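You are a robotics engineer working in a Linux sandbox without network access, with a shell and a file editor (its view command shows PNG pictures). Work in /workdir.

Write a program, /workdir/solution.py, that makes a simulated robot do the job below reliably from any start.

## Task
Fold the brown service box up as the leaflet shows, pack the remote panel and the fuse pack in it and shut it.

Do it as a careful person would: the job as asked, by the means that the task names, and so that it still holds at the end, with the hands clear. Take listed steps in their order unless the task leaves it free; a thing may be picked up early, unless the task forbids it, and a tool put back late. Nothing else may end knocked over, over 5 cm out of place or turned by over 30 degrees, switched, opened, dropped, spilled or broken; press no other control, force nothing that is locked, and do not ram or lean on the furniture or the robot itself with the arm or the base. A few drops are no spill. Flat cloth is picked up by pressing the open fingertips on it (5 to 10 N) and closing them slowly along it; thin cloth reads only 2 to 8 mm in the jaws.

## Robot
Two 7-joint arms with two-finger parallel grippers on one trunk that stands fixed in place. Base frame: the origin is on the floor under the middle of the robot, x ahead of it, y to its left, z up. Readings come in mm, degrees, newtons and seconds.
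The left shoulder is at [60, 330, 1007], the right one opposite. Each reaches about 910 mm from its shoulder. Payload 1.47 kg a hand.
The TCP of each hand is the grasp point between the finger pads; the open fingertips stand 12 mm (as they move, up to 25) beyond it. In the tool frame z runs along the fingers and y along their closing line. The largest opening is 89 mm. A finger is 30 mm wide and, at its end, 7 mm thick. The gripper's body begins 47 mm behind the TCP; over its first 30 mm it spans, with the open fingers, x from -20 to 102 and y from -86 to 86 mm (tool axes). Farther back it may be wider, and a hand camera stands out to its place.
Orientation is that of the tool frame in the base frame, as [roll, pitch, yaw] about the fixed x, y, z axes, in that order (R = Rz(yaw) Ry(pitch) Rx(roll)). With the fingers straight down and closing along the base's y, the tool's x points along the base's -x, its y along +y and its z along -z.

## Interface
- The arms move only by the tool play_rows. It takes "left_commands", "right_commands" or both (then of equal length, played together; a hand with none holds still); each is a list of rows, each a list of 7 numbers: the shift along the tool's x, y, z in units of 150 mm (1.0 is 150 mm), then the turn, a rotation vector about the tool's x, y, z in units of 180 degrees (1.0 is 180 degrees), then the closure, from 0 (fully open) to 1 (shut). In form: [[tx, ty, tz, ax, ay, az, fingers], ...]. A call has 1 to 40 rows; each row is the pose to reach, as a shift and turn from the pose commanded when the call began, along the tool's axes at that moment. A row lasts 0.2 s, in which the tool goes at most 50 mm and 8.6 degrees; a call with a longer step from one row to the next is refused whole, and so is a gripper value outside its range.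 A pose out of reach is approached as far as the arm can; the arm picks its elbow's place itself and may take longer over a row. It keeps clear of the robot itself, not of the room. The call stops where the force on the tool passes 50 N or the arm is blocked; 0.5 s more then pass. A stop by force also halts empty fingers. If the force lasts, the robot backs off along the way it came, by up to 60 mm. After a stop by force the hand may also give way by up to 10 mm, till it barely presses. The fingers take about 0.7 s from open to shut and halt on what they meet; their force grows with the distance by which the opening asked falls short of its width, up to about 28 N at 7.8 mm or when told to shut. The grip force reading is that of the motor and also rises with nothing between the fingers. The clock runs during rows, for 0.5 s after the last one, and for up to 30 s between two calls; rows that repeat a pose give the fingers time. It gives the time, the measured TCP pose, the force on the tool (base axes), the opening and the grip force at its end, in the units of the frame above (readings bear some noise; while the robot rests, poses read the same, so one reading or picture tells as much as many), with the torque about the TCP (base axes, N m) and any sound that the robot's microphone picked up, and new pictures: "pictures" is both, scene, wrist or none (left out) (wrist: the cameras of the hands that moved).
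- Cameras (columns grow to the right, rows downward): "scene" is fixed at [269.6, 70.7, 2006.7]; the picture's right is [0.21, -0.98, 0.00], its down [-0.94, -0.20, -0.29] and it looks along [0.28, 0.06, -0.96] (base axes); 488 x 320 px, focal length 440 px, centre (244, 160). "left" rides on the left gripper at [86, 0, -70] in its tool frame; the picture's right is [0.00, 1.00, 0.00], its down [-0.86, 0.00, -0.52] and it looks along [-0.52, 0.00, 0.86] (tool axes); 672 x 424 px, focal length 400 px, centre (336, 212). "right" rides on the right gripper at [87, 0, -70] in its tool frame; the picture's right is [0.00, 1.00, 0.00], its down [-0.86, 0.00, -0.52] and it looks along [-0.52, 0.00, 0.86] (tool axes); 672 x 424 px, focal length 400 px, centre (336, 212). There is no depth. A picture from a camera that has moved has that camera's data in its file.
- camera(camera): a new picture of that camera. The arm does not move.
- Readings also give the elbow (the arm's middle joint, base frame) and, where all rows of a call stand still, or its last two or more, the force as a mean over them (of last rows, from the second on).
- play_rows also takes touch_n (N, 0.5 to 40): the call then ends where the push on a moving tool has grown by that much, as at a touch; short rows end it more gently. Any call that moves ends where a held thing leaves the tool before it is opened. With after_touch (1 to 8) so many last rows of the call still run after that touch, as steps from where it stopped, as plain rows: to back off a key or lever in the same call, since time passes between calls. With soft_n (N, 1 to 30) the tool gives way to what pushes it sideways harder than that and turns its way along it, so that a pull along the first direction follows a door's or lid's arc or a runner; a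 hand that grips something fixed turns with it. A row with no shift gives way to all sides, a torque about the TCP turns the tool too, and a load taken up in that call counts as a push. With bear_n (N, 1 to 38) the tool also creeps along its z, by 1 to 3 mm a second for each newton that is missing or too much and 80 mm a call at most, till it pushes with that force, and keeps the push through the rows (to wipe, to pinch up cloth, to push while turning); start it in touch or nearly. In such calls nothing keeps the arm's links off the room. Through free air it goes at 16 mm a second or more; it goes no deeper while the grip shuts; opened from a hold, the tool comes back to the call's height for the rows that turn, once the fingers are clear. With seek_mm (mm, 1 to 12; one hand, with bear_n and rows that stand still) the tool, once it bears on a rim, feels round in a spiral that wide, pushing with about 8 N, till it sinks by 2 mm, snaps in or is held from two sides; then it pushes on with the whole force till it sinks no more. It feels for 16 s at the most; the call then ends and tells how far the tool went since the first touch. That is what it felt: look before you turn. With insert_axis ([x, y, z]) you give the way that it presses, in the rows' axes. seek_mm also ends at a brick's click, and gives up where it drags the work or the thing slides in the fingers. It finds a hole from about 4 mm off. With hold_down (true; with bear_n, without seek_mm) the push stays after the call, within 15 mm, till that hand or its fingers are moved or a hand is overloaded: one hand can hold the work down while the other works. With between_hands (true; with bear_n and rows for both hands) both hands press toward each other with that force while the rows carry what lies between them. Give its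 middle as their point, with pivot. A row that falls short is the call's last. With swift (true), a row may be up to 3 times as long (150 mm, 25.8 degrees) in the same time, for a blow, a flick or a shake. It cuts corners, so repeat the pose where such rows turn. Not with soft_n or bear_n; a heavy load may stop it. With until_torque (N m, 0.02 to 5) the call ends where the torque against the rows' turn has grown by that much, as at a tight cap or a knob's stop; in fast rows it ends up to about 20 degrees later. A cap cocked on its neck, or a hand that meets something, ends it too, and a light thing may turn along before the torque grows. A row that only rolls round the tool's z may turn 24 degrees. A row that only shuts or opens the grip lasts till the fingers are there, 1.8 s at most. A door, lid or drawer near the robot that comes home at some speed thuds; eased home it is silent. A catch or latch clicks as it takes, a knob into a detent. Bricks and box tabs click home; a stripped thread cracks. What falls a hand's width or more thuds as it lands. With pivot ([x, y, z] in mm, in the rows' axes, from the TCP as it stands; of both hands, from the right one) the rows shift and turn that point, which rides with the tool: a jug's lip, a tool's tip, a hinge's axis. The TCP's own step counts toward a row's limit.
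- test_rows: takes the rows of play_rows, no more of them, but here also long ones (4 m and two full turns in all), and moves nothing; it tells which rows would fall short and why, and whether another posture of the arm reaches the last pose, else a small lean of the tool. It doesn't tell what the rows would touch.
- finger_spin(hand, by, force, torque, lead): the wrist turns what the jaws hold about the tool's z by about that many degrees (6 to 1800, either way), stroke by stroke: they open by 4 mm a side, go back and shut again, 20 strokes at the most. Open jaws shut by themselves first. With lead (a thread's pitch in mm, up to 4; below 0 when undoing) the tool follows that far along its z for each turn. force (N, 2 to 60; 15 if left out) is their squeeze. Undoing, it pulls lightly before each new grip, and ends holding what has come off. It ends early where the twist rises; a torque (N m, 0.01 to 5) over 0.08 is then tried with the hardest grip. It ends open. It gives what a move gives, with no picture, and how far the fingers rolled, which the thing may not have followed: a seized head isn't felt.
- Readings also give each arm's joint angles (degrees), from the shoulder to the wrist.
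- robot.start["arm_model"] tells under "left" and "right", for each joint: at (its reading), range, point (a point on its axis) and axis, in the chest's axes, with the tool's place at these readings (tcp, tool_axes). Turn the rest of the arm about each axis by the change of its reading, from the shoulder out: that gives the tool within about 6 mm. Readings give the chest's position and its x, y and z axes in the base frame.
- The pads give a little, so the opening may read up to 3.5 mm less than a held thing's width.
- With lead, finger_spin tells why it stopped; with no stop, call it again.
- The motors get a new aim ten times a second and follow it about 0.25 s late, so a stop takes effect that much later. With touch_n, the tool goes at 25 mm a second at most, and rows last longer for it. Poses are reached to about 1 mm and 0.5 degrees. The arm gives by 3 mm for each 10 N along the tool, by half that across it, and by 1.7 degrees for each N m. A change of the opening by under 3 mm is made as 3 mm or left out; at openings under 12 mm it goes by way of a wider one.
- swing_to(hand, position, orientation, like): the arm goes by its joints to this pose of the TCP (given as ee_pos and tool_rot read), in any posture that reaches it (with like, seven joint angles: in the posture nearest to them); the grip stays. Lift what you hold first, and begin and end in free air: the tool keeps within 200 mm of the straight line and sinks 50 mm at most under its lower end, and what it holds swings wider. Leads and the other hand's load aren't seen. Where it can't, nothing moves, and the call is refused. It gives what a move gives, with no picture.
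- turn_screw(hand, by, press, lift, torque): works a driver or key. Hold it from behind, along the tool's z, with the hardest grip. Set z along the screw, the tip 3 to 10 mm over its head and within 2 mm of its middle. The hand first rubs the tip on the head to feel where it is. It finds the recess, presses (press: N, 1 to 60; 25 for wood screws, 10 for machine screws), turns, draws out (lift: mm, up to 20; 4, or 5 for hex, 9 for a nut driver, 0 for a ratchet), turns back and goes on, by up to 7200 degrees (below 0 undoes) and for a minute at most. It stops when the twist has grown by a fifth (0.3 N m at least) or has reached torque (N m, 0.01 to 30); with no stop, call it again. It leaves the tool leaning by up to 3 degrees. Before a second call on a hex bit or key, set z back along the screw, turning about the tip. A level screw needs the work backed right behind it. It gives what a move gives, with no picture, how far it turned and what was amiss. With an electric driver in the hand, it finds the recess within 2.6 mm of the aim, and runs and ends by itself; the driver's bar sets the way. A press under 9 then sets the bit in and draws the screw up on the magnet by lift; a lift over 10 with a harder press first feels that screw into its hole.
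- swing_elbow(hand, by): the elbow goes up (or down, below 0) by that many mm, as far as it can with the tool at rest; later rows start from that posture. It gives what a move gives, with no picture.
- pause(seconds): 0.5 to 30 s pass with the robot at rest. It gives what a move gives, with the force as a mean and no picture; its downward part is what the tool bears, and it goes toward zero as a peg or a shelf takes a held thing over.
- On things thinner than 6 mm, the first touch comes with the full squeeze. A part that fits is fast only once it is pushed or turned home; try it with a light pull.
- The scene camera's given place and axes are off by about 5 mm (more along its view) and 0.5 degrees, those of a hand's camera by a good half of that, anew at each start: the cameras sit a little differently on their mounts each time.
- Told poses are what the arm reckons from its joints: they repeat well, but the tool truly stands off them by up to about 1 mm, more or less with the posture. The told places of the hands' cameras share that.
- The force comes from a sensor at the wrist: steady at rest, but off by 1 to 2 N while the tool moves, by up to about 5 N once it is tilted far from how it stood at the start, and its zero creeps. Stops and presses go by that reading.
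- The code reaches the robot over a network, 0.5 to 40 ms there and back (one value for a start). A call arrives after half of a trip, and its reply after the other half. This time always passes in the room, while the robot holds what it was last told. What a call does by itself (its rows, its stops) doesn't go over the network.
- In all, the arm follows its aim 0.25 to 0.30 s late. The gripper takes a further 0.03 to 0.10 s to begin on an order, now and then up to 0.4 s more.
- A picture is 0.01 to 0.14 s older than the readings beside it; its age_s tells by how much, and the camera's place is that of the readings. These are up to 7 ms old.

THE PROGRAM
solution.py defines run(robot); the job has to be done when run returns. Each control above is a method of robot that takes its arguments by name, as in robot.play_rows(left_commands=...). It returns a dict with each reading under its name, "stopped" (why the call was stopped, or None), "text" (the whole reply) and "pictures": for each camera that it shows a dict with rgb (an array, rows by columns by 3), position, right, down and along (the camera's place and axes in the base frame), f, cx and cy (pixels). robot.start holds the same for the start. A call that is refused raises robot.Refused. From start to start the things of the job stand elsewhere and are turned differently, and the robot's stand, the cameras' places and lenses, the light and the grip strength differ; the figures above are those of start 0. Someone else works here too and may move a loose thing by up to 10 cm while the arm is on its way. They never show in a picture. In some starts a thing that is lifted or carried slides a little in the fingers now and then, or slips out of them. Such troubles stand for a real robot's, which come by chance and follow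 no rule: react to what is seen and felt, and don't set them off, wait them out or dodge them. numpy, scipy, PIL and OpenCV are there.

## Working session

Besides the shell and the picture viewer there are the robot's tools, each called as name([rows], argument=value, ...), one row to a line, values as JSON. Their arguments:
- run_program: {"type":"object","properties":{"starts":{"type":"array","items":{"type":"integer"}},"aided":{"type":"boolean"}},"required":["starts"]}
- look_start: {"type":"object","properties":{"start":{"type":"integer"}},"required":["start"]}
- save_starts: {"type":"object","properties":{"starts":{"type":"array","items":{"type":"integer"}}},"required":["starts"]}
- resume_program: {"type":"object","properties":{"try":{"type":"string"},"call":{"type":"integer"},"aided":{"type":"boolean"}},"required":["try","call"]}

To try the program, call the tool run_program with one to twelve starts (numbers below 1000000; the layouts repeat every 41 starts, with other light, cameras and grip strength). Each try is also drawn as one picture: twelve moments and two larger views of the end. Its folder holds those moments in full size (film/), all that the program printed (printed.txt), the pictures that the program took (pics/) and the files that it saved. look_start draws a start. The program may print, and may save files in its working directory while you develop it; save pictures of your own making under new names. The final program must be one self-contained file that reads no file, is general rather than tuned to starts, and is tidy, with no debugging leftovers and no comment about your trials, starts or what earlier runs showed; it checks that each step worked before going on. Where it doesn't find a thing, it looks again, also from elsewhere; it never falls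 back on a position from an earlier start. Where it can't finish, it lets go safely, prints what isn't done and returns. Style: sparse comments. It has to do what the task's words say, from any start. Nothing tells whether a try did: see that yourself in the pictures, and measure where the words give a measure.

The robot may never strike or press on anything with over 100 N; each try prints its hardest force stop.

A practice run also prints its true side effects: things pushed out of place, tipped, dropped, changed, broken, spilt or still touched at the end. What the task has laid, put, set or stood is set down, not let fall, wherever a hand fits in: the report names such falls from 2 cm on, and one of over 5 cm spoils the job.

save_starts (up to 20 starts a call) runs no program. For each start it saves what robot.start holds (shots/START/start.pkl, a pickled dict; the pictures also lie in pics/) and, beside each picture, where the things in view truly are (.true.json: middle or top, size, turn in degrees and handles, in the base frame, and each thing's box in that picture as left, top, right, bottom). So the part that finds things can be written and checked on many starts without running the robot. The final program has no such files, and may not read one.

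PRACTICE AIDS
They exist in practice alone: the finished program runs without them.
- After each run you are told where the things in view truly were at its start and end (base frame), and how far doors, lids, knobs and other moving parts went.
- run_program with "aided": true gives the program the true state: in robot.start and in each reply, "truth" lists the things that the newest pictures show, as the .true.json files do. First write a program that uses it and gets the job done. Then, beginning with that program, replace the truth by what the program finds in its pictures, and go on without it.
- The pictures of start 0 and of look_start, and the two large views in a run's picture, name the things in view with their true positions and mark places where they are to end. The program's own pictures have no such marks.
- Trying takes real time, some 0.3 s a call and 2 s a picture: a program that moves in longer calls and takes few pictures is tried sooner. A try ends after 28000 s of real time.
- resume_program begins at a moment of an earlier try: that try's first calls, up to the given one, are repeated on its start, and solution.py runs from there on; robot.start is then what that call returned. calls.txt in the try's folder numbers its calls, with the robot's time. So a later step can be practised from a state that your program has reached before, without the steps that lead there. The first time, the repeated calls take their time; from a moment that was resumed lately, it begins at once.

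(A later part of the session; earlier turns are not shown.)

run_program(starts=[25,24,40], aided=true)

```text
start 25: the program ran to its end; ended at 166 s after 83 calls; force stops 0; side effects: none; picture: runs/048_start25/film.png
truly, at the start (base frame, mm): brown service box middle [481.0, 146.0, 741.0], turned 159.0 degrees; remote panel middle [399.0, -289.0, 751.0], turned 166.0 degrees; brown service box inside top [481.0, 145.0, 743.0], turned 159.0 degrees; fuse pack middle [593.0, -302.0, 752.0], turned -133.0 degrees; brown service box right side middle [382.0, 185.0, 741.0], turned to 0.0 degrees (shut 90.0, open 0.0); brown service box lid flap middle [371.0, -137.0, 741.0], turned to 0.0 degrees (shut 90.0, open 0.0); brown service box back wall middle [443.0, 47.0, 741.0], turned to -0.0 degrees (shut 90.0, open 0.0); brown service box left lid wing middle [494.0, -84.0, 741.0], turned to 0.0 degrees (shut 90.0, open 0.0); brown service box right back ear middle [344.0, 86.0, 741.0], turned to 0.0 degrees (shut 90.0, open 0.0); brown service box front wall middle [520.0, 245.0, 741.0], turned to -0.0 degrees (shut 90.0, open 0.0); brown service box right front ear middle [421.0, 285.0, 741.0], turned to -0.0 degrees (shut 90.0, open 0.0); brown service box left side middle [580.0, 108.0, 741.0], turned to -0.0 degrees (shut 90.0, open 0.0); brown service box wall top middle [530.0, 271.0, 741.0], turned to -0.0 degrees (shut 90.0, open 0.0); brown service box lid middle [406.0, -47.0, 741.0], turned to 0.0 degrees (shut 90.0, open 0.0); brown service box left back ear middle [542.0, 9.0, 741.0], turned to 0.0 degrees (shut 90.0, open 0.0); brown service box inner wall middle [540.0, 297.0, 741.0], turned to 0.0 degrees (shut 90.0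, open 0.0)
truly, at the end (base frame, mm): brown service box middle [376.0, -44.0, 742.0], turned 179.0 degrees; remote panel middle [385.0, -535.0, 751.0], turned 58.0 degrees; brown service box inside top [376.0, -45.0, 743.0], turned 179.0 degrees; fuse pack middle [546.0, -519.0, 752.0], turned -111.0 degrees; brown service box right side middle [270.0, -41.0, 741.0], turned to -0.0 degrees (shut 90.0, open 0.0); brown service box right back ear middle [268.0, -147.0, 741.0], turned to -0.0 degrees (shut 90.0, open 0.0); brown service box right front ear middle [273.0, 66.0, 741.0], turned to -0.1 degrees (shut 90.0, open 0.0); brown service box back wall middle [374.0, -150.0, 742.0], turned to -0.0 degrees (shut 90.0, open 0.0); brown service box front wall middle [378.0, 63.0, 742.0], turned to 0.0 degrees (shut 90.0, open 0.0); brown service box right lid wing middle [276.0, -252.0, 742.0], turned to 0.0 degrees (shut 90.0, open 0.0); brown service box wall top middle [379.0, 90.0, 742.0], turned to -0.0 degrees (shut 90.0, open 0.0); brown service box inner wall middle [380.0, 118.0, 742.0], turned to -0.0 degrees (shut 90.0, open 0.0); brown service box lid middle [371.0, -251.0, 741.0], turned to 0.0 degrees (shut 90.0, open 0.0); brown service box left side middle [482.0, -46.0, 742.0], turned to 0.0 degrees (shut 90.0, open 0.0); brown service box left back ear middle [480.0, -152.0, 742.0], turned to 0.0 degrees (shut 90.0, open 0.0); brown service box left front ear middle [485.0, 61.0, 742.0], turned to 0.0 degrees (shut 90.0, open 0.0)
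truly, parts that move: brown service box right side turns from 90 (shut) to 0 (open) degrees: 0 at the start, 0 to 0 on the way, -0 at the end; brown service box lid flap turns from 90 (shut) to 0 (open) degrees: 0 at the start, 0 to 0 on the way, 0 at the end; brown service box back wall turns from 90 (shut) to 0 (open) degrees: -0 at the start, -0 to -0 on the way, -0 at the end; brown service box left lid wing turns from 90 (shut) to 0 (open) degrees: 0 at the start, 0 to 0 on the way, 0 at the end; brown service box right back ear turns from 90 (shut) to 0 (open) degrees: 0 at the start, 0 to 0 on the way, -0 at the end; brown service box front wall turns from 90 (shut) to 0 (open) degrees: -0 at the start, -0 to -0 on the way, 0 at the end; brown service box right front ear turns from 90 (shut) to 0 (open) degrees: -0 at the start, -0.1 to -0 on the way, -0.1 at the end; brown service box left side turns from 90 (shut) to 0 (open) degrees: -0 at the start, -0 to -0 on the way, 0 at the end
FAILED bring the box to the table's edge the left hand does not reach its work

start 24: the program ran to its end; ended at 574 s after 251 calls; force stops 1, the hardest at 50 N; side effects: none; picture: runs/048_start24/film.png
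truly, at the start (base frame, mm): brown service box middle [457.0, 256.0, 741.0], turned 31.0 degrees; remote panel middle [581.0, -88.0, 751.0], turned -128.0 degrees; brown service box inside top [456.0, 257.0, 743.0], turned 31.0 degrees; fuse pack middle [652.0, 64.0, 752.0], turned -135.0 degrees; brown service box right lid wing middle [430.0, 485.0, 741.0], turned to 0.0 degrees (shut 90.0, open 0.0); brown service box right back ear middle [493.0, 401.0, 741.0], turned to 0.0 degrees (shut 90.0, open 0.0); brown service box lid middle [350.0, 433.0, 741.0], turned to -0.0 degrees (shut 90.0, open 0.0); brown service box back wall middle [402.0, 346.0, 741.0], turned to -0.0 degrees (shut 90.0, open 0.0); brown service box right side middle [548.0, 311.0, 741.0], turned to -0.0 degrees (shut 90.0, open 0.0); brown service box lid flap middle [300.0, 515.0, 741.0], turned to 0.0 degrees (shut 90.0, open 0.0); brown service box left lid wing middle [266.0, 386.0, 741.0], turned to 0.0 degrees (shut 90.0, open 0.0); brown service box left back ear middle [312.0, 291.0, 741.0], turned to 0.0 degrees (shut 90.0, open 0.0); brown service box inner wall middle [541.0, 117.0, 741.0], turned to 0.0 degrees (shut 90.0, open 0.0); brown service box left front ear middle [422.0, 109.0, 741.0], turned to -0.0 degrees (shut 90.0, open 0.0); brown service box wall top middle [527.0, 141.0, 741.0], turned to -0.0 degrees (shut 90.0, open 0.0); brown service box right front ear middle [603.0, 219.0, 741.0], turned to -0.0 degrees (shut 90.0, open 0.0)
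truly, at the end (base frame, mm): brown service box middle [423.0, 87.0, 741.0], turned 8.0 degrees; brown service box inside top [423.0, 88.0, 743.0], turned 8.0 degrees; fuse pack middle [442.0, -256.0, 752.0], turned -79.0 degrees; brown service box lid flap middle [384.0, 382.0, 792.0], turned to 0.3 degrees (shut 90.0, open 0.0); brown service box wall top middle [434.0, 9.0, 791.0], turned to 81.1 degrees (shut 90.0, open 0.0); brown service box right lid wing middle [473.0, 298.0, 790.0], turned to 88.1 degrees (shut 90.0, open 0.0); brown service box lid middle [396.0, 289.0, 771.0], turned to -1.0 degrees (shut 90.0, open 0.0); brown service box right front ear middle [486.0, 16.0, 766.0], turned to 89.6 degrees (shut 90.0, open 0.0); brown service box front wall middle [434.0, 6.0, 766.0], turned to 89.5 degrees (shut 90.0, open 0.0); brown service box inner wall middle [433.0, 13.0, 767.0], turned to 98.0 degrees (shut 90.0, open 0.0); brown service box left front ear middle [381.0, 2.0, 767.0], turned to 89.6 degrees (shut 90.0, open 0.0); brown service box left lid wing middle [301.0, 279.0, 771.0], turned to 0.1 degrees (shut 90.0, open 0.0); brown service box right side middle [504.0, 97.0, 766.0], turned to 89.2 degrees (shut 90.0, open 0.0); brown service box left side middle [342.0, 76.0, 766.0], turned to 88.7 degrees (shut 90.0, open 0.0); brown service box right back ear middle [466.0, 174.0, 766.0], turned to 85.0 degrees (shut 90.0, open 0.0); brown service box back wall middle [409.0, 191.0, 747.0], turned to 14.0 degrees (shut 90.0, open 0.0)
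truly, parts that move: brown service box right lid wing turns from 90 (shut) to 0 (open) degrees: 0 at the start, 0 to 169.5 on the way, 88.1 at the end; brown service box right back ear turns from 90 (shut) to 0 (open) degrees: 0 at the start, 0 to 159 on the way, 85 at the end; brown service box lid turns from 90 (shut) to 0 (open) degrees: -0 at the start, -2.7 to 2.4 on the way, -1 at the end; brown service box back wall turns from 90 (shut) to 0 (open) degrees: -0 at the start, -0.2 to 87 on the way, 14 at the end; brown service box right side turns from 90 (shut) to 0 (open) degrees: -0 at the start, -0 to 126.9 on the way, 89.2 at the end; brown service box lid flap turns from 90 (shut) to 0 (open) degrees: 0 at the start, 0 to 0.3 on the way, 0.3 at the end; brown service box left lid wing turns from 90 (shut) to 0 (open) degrees: 0 at the start, 0 to 0.1 on the way, 0.1 at the end; brown service box left back ear turns from 90 (shut) to 0 (open) degrees: 0 at the start, -2.9 to 162.8 on the way, 84.1 at the end
FAILED fold the near wing in the left hand does not reach its work

start 40: the program ran to its end; ended at 773 s after 308 calls; force stops 0; side effects: none; picture: runs/048_start40/film.png
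truly, at the start (base frame, mm): brown service box middle [580.0, 190.0, 741.0], turned -32.0 degrees; remote panel middle [600.0, -40.0, 751.0], turned 106.0 degrees; brown service box inside top [581.0, 191.0, 743.0], turned -32.0 degrees; fuse pack middle [700.0, -103.0, 752.0], turned 171.0 degrees; brown service box left back ear middle [545.0, 335.0, 741.0], turned to 0.0 degrees (shut 90.0, open 0.0); brown service box left lid wing middle [608.0, 419.0, 741.0], turned to 0.0 degrees (shut 90.0, open 0.0); brown service box left side middle [489.0, 245.0, 741.0], turned to -0.0 degrees (shut 90.0, open 0.0); brown service box back wall middle [635.0, 280.0, 741.0], turned to -0.0 degrees (shut 90.0, open 0.0); brown service box inner wall middle [495.0, 52.0, 741.0], turned to 0.0 degrees (shut 90.0, open 0.0); brown service box lid middle [688.0, 366.0, 741.0], turned to 0.0 degrees (shut 90.0, open 0.0); brown service box right front ear middle [614.0, 43.0, 741.0], turned to -0.0 degrees (shut 90.0, open 0.0); brown service box wall top middle [510.0, 75.0, 741.0], turned to -0.0 degrees (shut 90.0, open 0.0); brown service box front wall middle [524.0, 99.0, 741.0], turned to -0.0 degrees (shut 90.0, open 0.0); brown service box lid flap middle [739.0, 448.0, 741.0], turned to 0.0 degrees (shut 90.0, open 0.0); brown service box left front ear middle [433.0, 154.0, 741.0], turned to -0.0 degrees (shut 90.0, open 0.0); brown service box right back ear middle [725.0, 224.0, 741.0], turned to 0.0 degrees (shut 90.0, open 0.0)
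truly, at the end (base frame, mm): brown service box wall top middle [519.0, -86.0, 791.0], turned to 80.8 degrees (shut 90.0, open 0.0); brown service box front wall middle [519.0, -89.0, 766.0], turned to 89.5 degrees (shut 90.0, open 0.0); brown service box inner wall middle [520.0, -82.0, 767.0], turned to 98.2 degrees (shut 90.0, open 0.0); brown service box lid flap middle [520.0, -78.0, 764.0], turned to 86.3 degrees (shut 90.0, open 0.0); brown service box left side middle [444.0, -2.0, 766.0], turned to 89.8 degrees (shut 90.0, open 0.0); brown service box left lid wing middle [448.0, 2.0, 769.0], turned to 87.9 degrees (shut 90.0, open 0.0); brown service box lid middle [525.0, -1.0, 788.0], turned to 93.7 degrees (shut 90.0, open 0.0); brown service box back wall middle [531.0, 74.0, 766.0], turned to 88.5 degrees (shut 90.0, open 0.0); brown service box right side middle [606.0, -14.0, 766.0], turned to 89.5 degrees (shut 90.0, open 0.0)
truly, parts that move: brown service box left back ear turns from 90 (shut) to 0 (open) degrees: 0 at the start, -0.8 to 161.7 on the way, 89.8 at the end; brown service box left lid wing turns from 90 (shut) to 0 (open) degrees: 0 at the start, 0 to 166.2 on the way, 87.9 at the end; brown service box left side turns from 90 (shut) to 0 (open) degrees: -0 at the start, -6.3 to 134.6 on the way, 89.8 at the end; brown service box back wall turns from 90 (shut) to 0 (open) degrees: -0 at the start, -0.7 to 90.5 on the way, 88.5 at the end; brown service box inner wall turns from 90 (shut) to 0 (open) degrees: 0 at the start, 0 to 109.4 on the way, 98.2 at the end; brown service box lid turns from 90 (shut) to 0 (open) degrees: 0 at the start, -2.7 to 93.7 on the way, 93.7 at the end; brown service box right front ear turns from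 90 (shut) to 0 (open) degrees: -0 at the start, -0 to 161.7 on the way, 89.6 at the end; brown service box wall top turns from 90 (shut) to 0 (open) degrees: -0 at the start, -0 to 98.1 on the way, 80.8 at the end
```

```bash
cd /workdir; tools/sum 048
```

```text
048_start24 1:2set/2.0pick 3:2push 5:5looks,PASSED ITS LIMIT 6:2looks,drag 10:2looks,drag,3nip 13:4looks,OUT OF REACH,SHORT | FAIL@13 <run_path>.Failed: the left hand does not reach its work bw=14/14 Fw=87/88 Nw=7/0
048_start25 1:2set/4.0pick,LEFT THE TOOL 3:2push,OUT OF REACH,SHORT | FAIL@3 <run_path>.Failed: the left hand does not reach its work 
048_start40 1:2set/2.0pick 3:5push 8:2looks 10:3nip 12:2looks 13:2looks,drag 15:2set/2.0pick | END bw=88/88 lid=94/94 flap=69/86 Fw=89/92 Nw=83/88
```

```bash
cd /workdir && wc -l src/*.py && cat src/job.py
```

```text
  302 src/core.py
   95 src/dev.py
  757 src/job.py
   74 src/model.py
  304 src/see.py
 1532 total
# How far the middle of the base may lie behind the table's edge.
ROCKING, OVERHANGING, ANYWHERE, ON_TABLE = (40, 80), (40, 100), (40, 126), (105, 126)

Shove = namedtuple("Shove", "spot push fingers frames")


class Bench:
    """What is known of the table, the box and the items, and the looks that keep it current."""

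    def __init__(self, robot):
        self.arms = Arms(robot)
        self.mounts = {hand: np.zeros(6) for hand in HANDS}
        self.edge = None
        self.box = None
        self.items = {}
        self.depths = ROCKING

    @property
    def lid_hand(self):
        return "left" if self.box.frame.side > 0 else "right"

    @property
    def front_hand(self):
        return "right" if self.box.frame.side > 0 else "left"

    def own_end(self, hand):
        return 1 if hand == self.lid_hand else -1

    def workplace(self, frame):
        """The nearest place along the table's edge where both hands reach all of the box, clear of the shoulders."""
        edge, (depth, along, _) = self.edge.origin[0], self.edge.local(frame.origin)
        depth = np.clip(np.clip(depth, 452 - edge, 525 - edge), *self.depths)
        limits = [np.interp(edge, (390, 430, 490), ys) for ys in ((40, -60, -110), (70, 20, -60))]
        along = np.clip(along * frame.side, *limits) * frame.side
        return Frame(self.edge.point((depth, along, 0)), self.edge.yaw, frame.side)

    def at_workplace(self, frame, slack=1.0):
        goal = self.workplace(frame)
        errors = *goal.local(frame.origin)[:2], wrap(frame.yaw - goal.yaw)
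        return bool((np.abs(errors) < slack * np.array([11, 28, 5])).all())

    def views(self, poses):
        self.arms.move({hand: [pose, pose] for hand, pose in poses.items()})
        for hand in poses:
            self.arms.straighten(hand)
        hands = {hand: self.arms.measured(hand) for hand in HANDS}
        return [View(hand, self.arms.picture(hand), hands, self.mounts[hand]) for hand in poses]

    def overhead(self, x, y, height=520.0, spin=0.0):
        return looking(np.array([x, y, TABLE + height]), (x, y, TABLE), spin)

    def rest(self, *hands):
        self.arms.move({hand: [self.overhead(520, 520 if hand == "left" else -520, 460)] for hand in hands})

    def survey(self):
        self.arms.move({hand: [self.arms.shifted(hand, UP * 60)] for hand in HANDS})
        for hand, y in zip(HANDS, (330, -230)):
            self.arms.swing(hand, self.overhead(520, y))
        views = []
        for x in (520, 450, 620):
            views += self.views({"left": self.overhead(x, 330), "right": self.overhead(x, -230)})
            self.edge = find_edge(views)
            if self.edge:
                break
        else:
            raise Failed("the table's edge was not found")
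        self.box = search_box(views, Box(Frame((550, 250), 0)), range(0, 360, 5))
        frame = self.box.frame
        if abs(wrap(frame.yaw - self.edge.yaw)) > 90:
            self.box = Box(Frame(frame.origin, wrap(frame.yaw + 180), -1))

    def locate(self, views, creases=()):
        """Updates the box from new views, searching the table if it has been moved. Tells whether it was found."""
        box, share = fit_box(views, self.box, creases)
        if share < 0.75:
            moved = search_box(views, self.box, self.box.frame.yaw + np.arange(-45, 46, 5))
            moved = search_box(views, moved, moved.frame.yaw + np.arange(-6, 7, 3))
            box, share = max((box, share), fit_box(views, moved, creases), key=lambda fit: fit[1])
        if share > 0.55:
            self.box = box
        return share > 0.55

    def look_down(self):
        for shift, height in ((0, 520), (120, 580), (-120, 580)):
            x, y, _ = self.box.frame.point(BALANCE)
            views = self.views({"left": self.overhead(max(x + 10, 460), y + shift, height)})
            if self.locate(views):
                self.edge = find_edge(views) or self.edge
                return views
        raise Failed("the box was not found")

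    def look(self, *unsure):
        """Looks at the box from both ends. The angles of the creases named are searched for afresh."""
        frame, poses = self.box.frame, {}
        end = 230 if self.box.angles["flap"] else 300
        shut = self.box.angles["lid"] > 60
        aside = 150 * np.sign(510 - frame.origin[0]) if shut else max(470 - frame.origin[0], 0)
        for shift in (0, 50, -50):
            for hand, y, aim in ((self.front_hand, -170, -10), (self.lid_hand, end, 40 if shut else 130)):
                spin = heading(frame.vector((0, aim - y, 0)))
                poses[hand] = looking(frame.point((aside + shift, y, 380)), frame.point((0, aim, 0)), spin)
            views = self.views(poses)
            creases = [name for name, angle in self.box.angles.items()
                       if (angle or name in unsure) and name not in ("wall top", "inner wall")]
            if unsure:
                self.locate(views)
            for name in unsure * 2:
                self.box = search_angle(views, self.box, name)
            if self.locate(views, creases):
                return views
        raise Failed("the box was not found in the shape expected")

    def calibrate(self, hand):
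        """Sees the flat blank with the wrist at three turns, which tells how the camera sits on its mount."""
        side = 1 if hand == "left" else -1
        for _ in range(3):
            x, y, _ = self.box.frame.point(BALANCE)
            place = np.array([np.clip(x + 30, 420, 520), y + 70 * side, TABLE + 400])
            views = [self.views({hand: looking(place, (x, y, TABLE), spin * side)})[0] for spin in (60, -10, -90)]
            self.locate(views[-1:])
            box, share = fit_box(views, self.box, calibrate=True)
            if share > 0.8:
                self.box = box
                return self.rest(hand)
            self.mounts[hand][:] = 0
        raise Failed(f"the {hand} camera's pictures do not agree")


class Shifter:
    """Pushes the flat blank by its edges until it overhangs the table, so that fingers can get under it."""

    EDGES = (((77, -166, 0), (-1, 0.06, 0)), ((129, -98, 0), (-1, 0, 0)), ((131, -20, 0), (-1, 0, 0)),
             ((118, 225, 0), (-1, 0, 0)), ((66, 304, 0), (-0.96, -0.29, 0)))

    def __init__(self, bench):
        self.bench, self.arms = bench, bench.arms

    def errors(self, frame):
        goal = self.bench.workplace(frame)
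        depth, along, _ = goal.local(frame.point(BALANCE)) - BALANCE
        return depth, along, wrap(goal.yaw - frame.yaw)

    def options(self, frame):
        goal, shares = self.bench.workplace(frame), np.linspace(0, 1, 5)
        depth, along, twist = self.errors(frame)

        def straight(shift, angle):
            return [frame.moved(t * shift, min(2 * t, 1) * angle, BALANCE) for t in shares]

        def across(shift, angle, fingers):
            edge = -np.sign(shift @ frame.M[:, 0])
            return Shove((edge * 130, 57, 0), (-edge, -0.02, 0), fingers, straight(shift, angle))

        def lengthwise(shift, angle):
            end = -np.sign(shift @ frame.M[:, 1])
            return Shove((0, 323.5 if end > 0 else -186.5, 0), (0, -end, 0), 2, straight(shift, angle))

        if abs(twist) < min(8, abs(depth) / 4):
            yield across(goal.vector((-depth if depth < 70 else 30 - depth, 0, 0)), twist, 2)
        if 3 < depth < 60:
            yield across(frame.vector((-depth, 0, 0)), np.clip(twist, -depth / 20, depth / 20), 1)
        if abs(twist) < min(8, abs(along) / 12):
            yield lengthwise(goal.vector((0, -along, 0)), twist)
        for s in (1, -1):
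            yield from (across(frame.vector((35 * s, 0, 0)), 0, fingers) for fingers in (1, 2))
            yield from (lengthwise(frame.vector((0, length * s, 0)), 0) for length in (60, 130, 220))
            for spot, push in np.array(self.EDGES) * (s, 1, 1):
                lever = np.cross(spot - BALANCE, push)[2]
                centre = BALANCE + np.cross(UP, push) * GYRATION ** 2 / lever
                sense = np.sign(lever) * frame.side
                for angle in {10, 24, float(np.clip(twist * sense, 4, 32))}:
                    yield Shove(spot, push, 1, [frame.moved(0, t * angle * sense, centre) for t in shares])

    @staticmethod
    def hand(shove):
        x, y, _ = shove.frames[0].point(shove.spot)
        return "right" if y < 0 and x > 500 else "left"

    def pose(self, shove, frame, back=0):
        """The pushing faces stand upright, or they would ride up on the card."""
        spot, push, first = np.array(shove.spot), unit(shove.push), shove.frames[0]
        outward = first.M.T @ self.arms.outward(self.hand(shove), first.point(spot))
        if shove.fingers == 2:
            gap, lean, camera = 76, 3, push if push @ outward > 0.5 else -push
            middle = spot - 14.7 * push + 0.6 * UP
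        else:
            gap, lean, camera = JAW, -5, max(np.cross(push, UP), np.cross(push, DOWN), key=outward.dot)
            middle = spot + 44.3 * push + 4.4 * UP
        return frame.tip(middle - push * back, DOWN - push * tan(lean), camera, gap)

    def is_safe(self, shove, room):
        first, last = self.pose(shove, shove.frames[0], 9), self.pose(shove, shove.frames[-1])
        parts = np.vstack([block((-12, 9), (-68, 0, 68), (0,)), (62, 0, 0)])
        corners = np.pad(np.vstack([panel.outline for panel in PANELS.values()]), ((0, 0), (0, 1)))
        gaps = [room(frame.point(corners)).min() for frame in shove.frames]
        depths = [self.bench.edge.local(frame.point(BALANCE))[0] for frame in shove.frames]
        return (all(self.arms.reaches(self.hand(shove), pose) for pose in (first, last))
                and all(room(pose.p + parts @ pose.R.T).min() > 12 for pose in (first, last))
                and min(gaps) > min(gaps[0] - 3, 12) and depths[-1] > min(depths[0], (60, 40)[shove.fingers - 1]))

    def plan(self, room):
        """The first push of a short way to the goal, found by a best-first search."""
        order, seen = count(), set()
        queue = [(0, next(order), 0, ())]
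        while queue and len(seen) < 400:
            _, _, cost, shoves = heappop(queue)
            frame = shoves[-1].frames[-1] if shoves else self.bench.box.frame
            cell = (*np.round(frame.origin / 12), round(frame.yaw / 3), self.bench.at_workplace(frame, 0.7))
            if cell in seen or shoves and not self.is_safe(shoves[-1], room):
                continue
            if cell[-1]:
                return shoves[0]
            seen.add(cell)
            for shove in self.options(frame):
                total = cost + (1.4, 1.0)[shove.fingers - 1]
                left = np.sqrt(np.abs(self.errors(shove.frames[-1])) / (20, 100, 15)).sum()
                heappush(queue, (total + left, next(order), total, (*shoves, shove)))
        raise Failed("there is no way to push the flat box to the table's edge")

    def shove(self, shove):
        first, way = self.pose(shove, shove.frames[0], 9), [self.pose(shove, frame) for frame in shove.frames]
        hand = self.hand(shove)
        if hand == "right":
            self.bench.rest("left")
        inward = -self.arms.outward(hand, first.p)
        self.arms.go(hand, first._replace(p=first.p + inward * 50 + UP * 220), lifted(first, 32))
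        touched = self.arms.go(hand, lifted(first, 5), lifted(first, 2), first, lifted(first, -2), touch_n=4)
        height = (self.arms.measured(hand).p - first.p)[2]
        if height < 1.8:
            rubbing = height - 1 if touched else -1.5
            self.arms.go(hand, *[lifted(pose, rubbing) for pose in (first, *way)], speed=12)
            self.bench.box = Box(shove.frames[-1])
        back = -shove.frames[-1].vector(shove.push) * 5
        self.arms.go(hand, *[self.arms.shifted(hand, back + by) for by in (UP * 3, UP * 30, inward * 50 + UP * 220)])
        if hand == "right":
            self.bench.rest(hand)

    def to_edge(self):
        for _ in range(24):
            views = self.bench.look_down()
            if self.bench.at_workplace(self.bench.box.frame):
                return self.bench.rest("left")
            room = clearance(views, self.bench.edge, self.bench.box, ignore=24, assume_unseen=True)
            self.shove(self.plan(room))
        raise Failed("the flat box could not be brought to the table's edge")


class Folder:
    """Folds the creases. Card springs back by about half, so each is bent well past its right angle."""

    FINGERTIP = np.vstack([block((-14, 14), (-7, 7), (-0.5,)), block((-7, 7), (-14, 14), (-9.5,))])

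    def __init__(self, bench):
        self.bench, self.arms = bench, bench.arms
        self.wing_bend = {"far wing": 167, "near wing": 165}

    def slant(self, hand, lean, tilt=0, camera=1):
        """Tool axes in the box's frame: the hand leans to its own end and tilts away from the robot."""
        end = self.bench.own_end(hand)
        return axes((-tan(tilt), -end * tan(lean), -1), (0, -end * camera, 0))

    def finger(self, hand, point, push=DOWN, lean=40, **slant):
        """The pose in which the shut fingertips touch a surface at a point, pushing along its normal."""
        R, push = self.slant(hand, lean, **slant), np.asarray(push, float)
        corners = self.FINGERTIP @ R.T
        weights = np.exp(corners @ push / 2)
        touch = weights @ corners / weights.sum()
        touch += push * ((corners - touch) @ push).max()
        return self.bench.box.frame.tip(point - touch, R[:, 2], R[:, 0])

    def pad(self, hand, x, y, z):
        """The pose with the tip of the outer pad at a point, slanted so as to lift a lengthwise edge."""
        R, gap = self.slant(hand, 45, 28 * np.sign(x)), 50
        middle = np.array([x, y, z + 8]) - R[:, 1] * np.sign(R[0, 1] * x) * gap / 2
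        return self.bench.box.frame.tip(middle, R[:, 2], R[:, 0], gap)

    def astride(self, y, z, lean, gap=0):
        """The pose with the jaws along the box in which the tip of the pad nearer to the lid stands at y, z."""
        middle = np.array([0, y - gap / 2 * cos(lean), z - gap / 2 * sin(lean)])
        return self.bench.box.frame.tip(middle, (0, sin(lean), -cos(lean)), (1, 0, 0), gap)

    def hold_at(self, hand, pose, newtons):
        self.arms.go(hand, lifted(pose, 100), lifted(pose, 20), lifted(pose, 8), pose)
        self.arms.press(hand, newtons)

    def hold(self, hand, x, y, newtons=16, **slant):
        self.hold_at(hand, self.finger(hand, (x, y, CARD + 1), **slant), newtons)

    def let_go(self, *hands):
        self.arms.move({h: [self.arms.shifted(h, UP * z) for z in (8, 20, 90)] for h in hands})

    def on_side(self, hand, frame, gap=0.0, **slant):
        """The pose with upright jaws astride a side that stands."""
        angles, R = self.bench.box.angles, self.slant(hand, 15, **slant)
        s, angle = (-1, angles["near side"]) if angles["near side"] > 40 else (1, angles["far side"])
< truncated lines 303-477 >
...lf.astride(-66, z, 0, 24) for z in (6, 6, 6, 6, 66)], speed=15)
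        self.arms.go(hand, *[self.astride(-76, z, 0) for z in (66, 66, 66, 51)], speed=5)
        for newtons in (12, 22, 32):
            self.arms.press(hand, newtons)
            if self.arms.clicks >= 2:
                return
        raise Failed("the tabs did not click into their slots")

    def raise_back(self):
        """Pins the back wall down and tips the tray up against it; lifting the lid might bend the wrong crease."""
        hand, holder = self.bench.front_hand, self.bench.lid_hand
        if self.bench.box.angles["back wall"] < 20:
            self.prop(0, -83)
            self.release(holder, self.arms.shifted(holder, DOWN * 4))
            self.hold(holder, 0, 114, 14, lean=60)
            arc = [self.finger(hand, (0, 81.5 - 150 * cos(a), 150 * sin(a)), (0, sin(a), cos(a)), 52)
                   for a in np.linspace(18, 88, 8)]
            self.arms.go(hand, *arc, arc[-1], speed=20)
            self.arms.go(hand, *arc[:0:-1], *[self.finger(hand, (0, -90, z), UP, 52) for z in (80, 205)], speed=25)
            self.arms.go(holder, *[self.finger(holder, (0, y, z), lean=60) for y, z in (
                (114, 10), (150, 90), (230, 200))], speed=20)
        self.lay_open()

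    def lay_open(self):
        """Lays the lid out again, so that the table can back the next folds."""
        hand, holder = self.bench.lid_hand, self.bench.front_hand
        self.arms.go(holder, *[self.finger(holder, (-5, y, z), lean=lean)
                               for y, z, lean in ((35, 190, 5), (35, 50, 5), (20, 10, 10), (0, 4, 30))], speed=20)
        self.arms.press(holder, 16)
        down = [self.finger(hand, (0, 81.5 + 115 * cos(a), CARD + 115 * sin(a)), lean=8) for a in np.linspace(64, 5, 6)]
        self.arms.go(hand, lifted(down[0], 80), *down, *down[::-1][:4], lifted(down[2], 90), speed=25)
        self.let_go(holder)

    def on_lid(self, angle):
        return self.finger(self.bench.front_hand, (5, 81.5 + 95 * cos(angle), CARD + 1 + 95 * sin(angle)), lean=25)

    def lay_lid(self, hover, way):
        """Keeps the lid just off the table while the other hand gets under its edge, then presses it flat."""
        hand, holder = self.bench.lid_hand, self.bench.front_hand
        self.arms.go(holder, lifted(self.on_lid(40), 100), *[self.on_lid(a) for a in (40, 25, 16, hover)])
        ways = {holder: [self.on_lid(a) for a in (1, -3, -7)]}
        if way:
            self.arms.go(hand, *way[:-4])
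            self.arms.go(hand, way[-4], speed=10)
            ways[hand] = way[-3:]
        self.arms.move(ways, speed=4)
        self.arms.press(holder, 20)

    def free_lid(self):
        way = [self.on_lid(a) for a in (3, 12, 24, 40)]
        self.arms.go(self.bench.front_hand, *way, lifted(way[-1], 90), speed=25)

    def wing(self, name):
        """A wing must end nearly square, to pass inside the side and yet rub on it."""
        hand, angle = self.bench.lid_hand, self.bench.box.angles[name]
        way = [self.pad(hand, x * np.sign(PANELS[name].hinge[0]), 245, 6) for x in (138, 113, 113, 111, 108)]
        self.lay_lid(7, angle <= 22 and [lifted(way[0], 84), lifted(way[0], 24), *way])
        self.wing_bend[name] += 6 * (angle > 65)
        self.turn_in(hand, name, 245, self.wing_bend[name])
        self.free_lid()

    def flap(self):
        hand = self.bench.lid_hand
        way = [self.finger(hand, (0, y, 26), UP, 55) for y in (345, 312, 312, 309, 302)]
        arc = [self.finger(hand, (0, 283.4 + 32 * cos(a), 1.4 + 32 * sin(a)), (0, -sin(a), cos(a)), 55)
               for a in np.linspace(55, 124, 7)]
        self.lay_lid(10, [lifted(way[0], 84), *way])
        self.arms.go(hand, *arc, arc[-1], speed=10)
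        self.arms.go(hand, *arc[:1:-1], lifted(arc[1], 80), speed=15)
        self.free_lid()

    def shut(self):
        """One hand swings the lid over; the other holds the box, then nudges the flap past the front wall."""
        hand, helper, box = self.bench.lid_hand, self.bench.front_hand, self.bench.box
        wall, lid = box.angles["back wall"], box.angles["lid"]

        def behind(wall, lid, y):
            point, push = box.folded({"back wall": wall, "lid": lid}).outside("lid", 0, y)
            return self.finger(hand, np.maximum(point, (0, -99, 27)), push, 53)

        def raising(angle):
            """The finger goes as near to the hinge as the hand fits, so that the back wall rises, not the lid."""
            return behind(angle, lid, np.interp(angle + lid, (55, 68, 80, 92), (272, 225, 180, 150)))

        def closing(angle):
            return behind(90, angle, np.interp(angle, (0, 52, 82), (150, 213, 218)))

        def ease(*way):
            if self.arms.go(hand, *way, touch_n=14):
                raise Failed("the lid catches on something")

        if wall + lid > 168:
            self.arms.go(hand, lifted(closing(70), 90), closing(70))
        else:
            self.hold_at(helper, self.astride(-74, 59, 55), 12)
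            if wall + lid < 60:
                entry = [behind(wall - 8, lid, 320), behind(wall - 8, lid, 272)]
            else:
                entry = [raising(wall)._replace(p=raising(wall).p + box.frame.vector((0, 70, 0)))]
            self.arms.go(hand, lifted(entry[0], 120), *entry, speed=25)
            ease(*map(raising, np.linspace(wall, 90, 12)), *map(closing, np.linspace(lid + 6, max(lid + 6, 52), 5)))
            self.arms.go(helper, self.arms.shifted(helper, UP * 10), self.astride(-108, 84, 55), speed=10)
            ease(closing(63), closing(71))
            nudge = [self.astride(y, z, 55) for y, z in ((-83, 75), (-61, 66), (-66, 64), (-76, 64), (-100, 64))]
            self.arms.move({hand: [closing(a) for a in (71, 71, 76, 80)], helper: nudge}, speed=6)
        ease(*[closing(a) for a in (82, 85, 87)])
        self.arms.go(hand, behind(91, 89, 218), *[behind(93, 89.5, 218)] * 2, speed=5)
        # Only friction holds the lid, so it must not be let spring.
        self.arms.go(hand, behind(92, 84, 218), speed=0.7)
        self.let_go(*HANDS)


class Packer:
    """Carries the items with the right hand, low over the table."""

    SLOTS = dict(zip(ITEMS, (33, -35)))
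    LEAN = 15

    def __init__(self, bench):
        self.bench, self.arms = bench, bench.arms

    def scan(self, *items):
        """Looks over the table to the right of the box until it has seen the items."""
        bench, views = self.bench, []
        for depth, along in ((200, -230), (200, -480), (300, -60), (80, -60), (330, -350), (150, 80)):
            x, y, _ = bench.edge.point((depth, along, 0))
            views += bench.views({"right": bench.overhead(np.clip(x, 440, 740), y)})
            places = {item: find_item(views, item, bench.edge) for item in items}
            if all(places.values()) and len(views) > 1:
                bench.items.update(places)
                return views
        raise Failed("not found on the table: " + ", ".join(item.name for item in items if not places[item]))

    def grasp(self, item):
        """The least slanted grip across the item that the arm reaches."""
        frame = self.bench.items[item]
        outward = self.arms.outward("right", frame.origin)
        for skew, lean in product((0, 15, -15, 30, -30), (self.LEAN, 28, 40)):
            ahead = level(frame.yaw + skew)
            ahead *= np.sign(ahead @ outward)
            gap = JAW if skew else item.size[1] + 22
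            pose = Frame(frame.origin, 0).tip(UP * (5.5 + 12 * sin(lean)), DOWN + ahead * tan(lean), ahead, gap)
            if self.arms.reaches("right", pose):
                return pose
        raise Failed(f"the {item.name} is out of reach")

    def holds(self, item):
        return abs(self.arms.width("right") - item.size[1] - 2) < 6.5

    def pick(self, item):
        for _ in range(6):
            before, grip = self.bench.items[item], self.grasp(item)
            hover = Pose(grip.p - level(heading(grip.R[:, 0])) * 50 + UP * 120, grip.R, JAW)
            now = find_item(self.bench.views({"right": hover}), item, self.bench.edge)
            if not now:
                self.scan(item)
                continue
            self.bench.items[item] = now
            if np.linalg.norm(now.origin - before.origin) > 25:
                continue
            grip = self.grasp(item)
            self.arms.go("right", lifted(grip, 70), lifted(grip, 26))
            if not self.arms.go("right", grip, touch_n=5):
                shut = grip._replace(gap=item.size[1] - 8)
                self.arms.go("right", *[shut] * 4, lifted(shut, 12), speed=10, loaded=True)
                if self.holds(item):
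                    return shut
            self.arms.go("right", *[self.arms.shifted("right", 0, grip.gap)] * 3, lifted(grip, 90))
        raise Failed(f"the {item.name} could not be picked up")

    def carry(self, item, grip, point, spin):
        """Sets the held item down on a point with the camera at a heading, rising only to pass over the box."""
        R = turn(UP * np.radians(spin - heading(grip.R[:, 0])))
        down = Pose(point + R @ (grip.p - self.bench.items[item].origin), R @ grip.R, grip.gap)
        card = self.bench.box.rim()

        def clear(pose):
            near = np.linalg.norm((card - pose.p)[:, :2], axis=1) < 90
            return lifted(pose, (card[near, 2] - TABLE + 14).max(initial=32))

        way = [clear(between(grip, down, t)) for t in np.linspace(0, 1, 16)]
        self.arms.go("right", *way, lifted(down, 30), speed=25, loaded=True)
        if self.holds(item):
            self.arms.go("right", lifted(down, 4), lifted(down, 1), lifted(down, -4), touch_n=4)
        ajar = self.arms.shifted("right", UP, max(self.arms.width("right"), item.size[1]) + 9)
        self.arms.go("right", *[ajar] * 4, lifted(ajar, 10), lifted(ajar, 30), lifted(ajar, 130))

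    def limit(self):
        """How far to the right the hands go while they fold."""
        ends = self.bench.workplace(self.bench.box.frame).point([(0, -187, 0), (0, 324, 0)])
        return min(self.bench.edge.local(ends)[:, 1]) - 130

    def put_aside(self, item, views):
        bench, limit = self.bench, self.limit()
        room = clearance(views, bench.edge, bench.box, ignore=16)
        spots = [bench.edge.point((depth, along, 0)) for depth in range(90, 260, 20)
                 for along in np.arange(limit - 20, limit - 300, -20)]
        spots = [p for p in spots if room(p)[0] > 85 and np.linalg.norm(p - self.arms.chain["right"].shoulder) < 720]
        if not spots:
            raise Failed(f"there is no room to put the {item.name} aside")
        spot = min(spots, key=lambda p: np.linalg.norm(p - bench.items[item].origin))
        self.carry(item, self.pick(item), spot, heading(self.arms.outward("right", spot)))

    def make_room(self):
        bench = self.bench
        bench.rest("left")
        for _ in range(8):
            views = self.scan(*ITEMS)
            along = {item: bench.edge.local(frame.origin)[1] for item, frame in bench.items.items()}
            item = min((item for item in ITEMS if along[item] > self.limit()), key=along.get, default=None)
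            if not item:
                return bench.rest("right")
            self.put_aside(item, views)
        raise Failed("the items could not be put aside")

    def is_packed(self, item, place):
        """Whether the item lies in its half of the box, clear of where the wings and the flap go."""
        length, width, _ = item.size
        corners = place.point(block((-length / 2, length / 2), (-width / 2, width / 2), (0,)))
        x, y, _ = self.bench.box.frame.local(corners).T
        return np.abs(x).max() < 70 and np.abs(y).max() < 64 and (x * np.sign(self.SLOTS[item])).min() > 0

    def pack(self):
        bench = self.bench
        for _ in range(10):
            views = bench.look()
            places = {item: find_item(views, item, bench.edge) for item in ITEMS}
            item = next((i for i in ITEMS if not (places[i] and self.is_packed(i, places[i]))), None)
            if not item:
                return
            Folder(bench).square_up()
            bench.rest("left")
            views = self.scan(item)
            if -self.grasp(item).R[2, 2] < cos(self.LEAN + 5):
                self.put_aside(item, views)
                continue
            grip = self.pick(item)
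            if np.linalg.norm(grip.p - bench.box.frame.origin) > 250:
                bench.look_down()
                bench.rest("left")
            frame = bench.box.frame
            self.carry(item, grip, frame.point((self.SLOTS[item], 0, CARD)), frame.yaw + 90)
        raise Failed("the items do not both lie in the box")


def plan_steps(bench):
    folder, packer = Folder(bench), Packer(bench)

    def fold(depths, wanted, action, *arguments):
        return partial(folder.fold, depths, partial(action, *arguments), wanted)

    def pair(name, span):
        return {"far " + name: span, "near " + name: span}

    sprung, upright, square = (52, 82), (80, 100), (78.5, 95)
    return [
        ("find the box", bench.survey),
        ("make room", packer.make_room),
        ("measure the left camera", partial(bench.calibrate, "left")),
        ("bring the box to the table's edge", Shifter(bench).to_edge),
        ("measure the right camera", partial(bench.calibrate, "right")),
        ("raise the far side", fold(ROCKING, {"far side": sprung}, folder.far_side)),
        ("raise the near side", fold(OVERHANGING, {"near side": sprung}, folder.near_side)),
        ("fold the front ears in", fold(ANYWHERE, pair("front ear", (58, 110)), folder.ears, -1)),
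        ("fold the back ears in", fold(ANYWHERE, pair("back ear", (62, 110)), folder.ears, 1)),
        ("raise the front wall", fold(ANYWHERE, {"front wall": (28, 62)}, folder.raise_front)),
        ("roll it over the ears", fold(ANYWHERE, {"front wall": upright, **pair("side", upright)}, folder.roll_front)),
        ("raise the back wall", fold(ANYWHERE, {"back wall": (7, 28)}, folder.raise_back)),
        ("fold the far wing in", fold(ANYWHERE, {"far wing": square}, folder.wing, "far wing")),
        ("fold the near wing in", fold(ON_TABLE, {"near wing": square}, folder.wing, "near wing")),
        ("fold the flap in", fold(ON_TABLE, {"flap": (50, 84)}, folder.flap)),
        ("pack the remote panel and the fuse pack", packer.pack),
        ("shut the lid", fold(ON_TABLE, {"lid": (86, 104), "back wall": upright}, folder.shut)),
        ("take the hands away", partial(bench.rest, *HANDS)),
    ]


def run(robot):
    bench = Bench(robot)
    steps = plan_steps(bench)
    for done, (_, step) in enumerate(steps):
        try:
            step()
        except (Failed, robot.Refused) as failure:
            bench.arms.give_up()
            print(f"Stopped: {failure}. Not done: " + "; ".join(name for name, _ in steps[done:]) + ".")
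            return
    print("The box is folded, packed and shut.")
```

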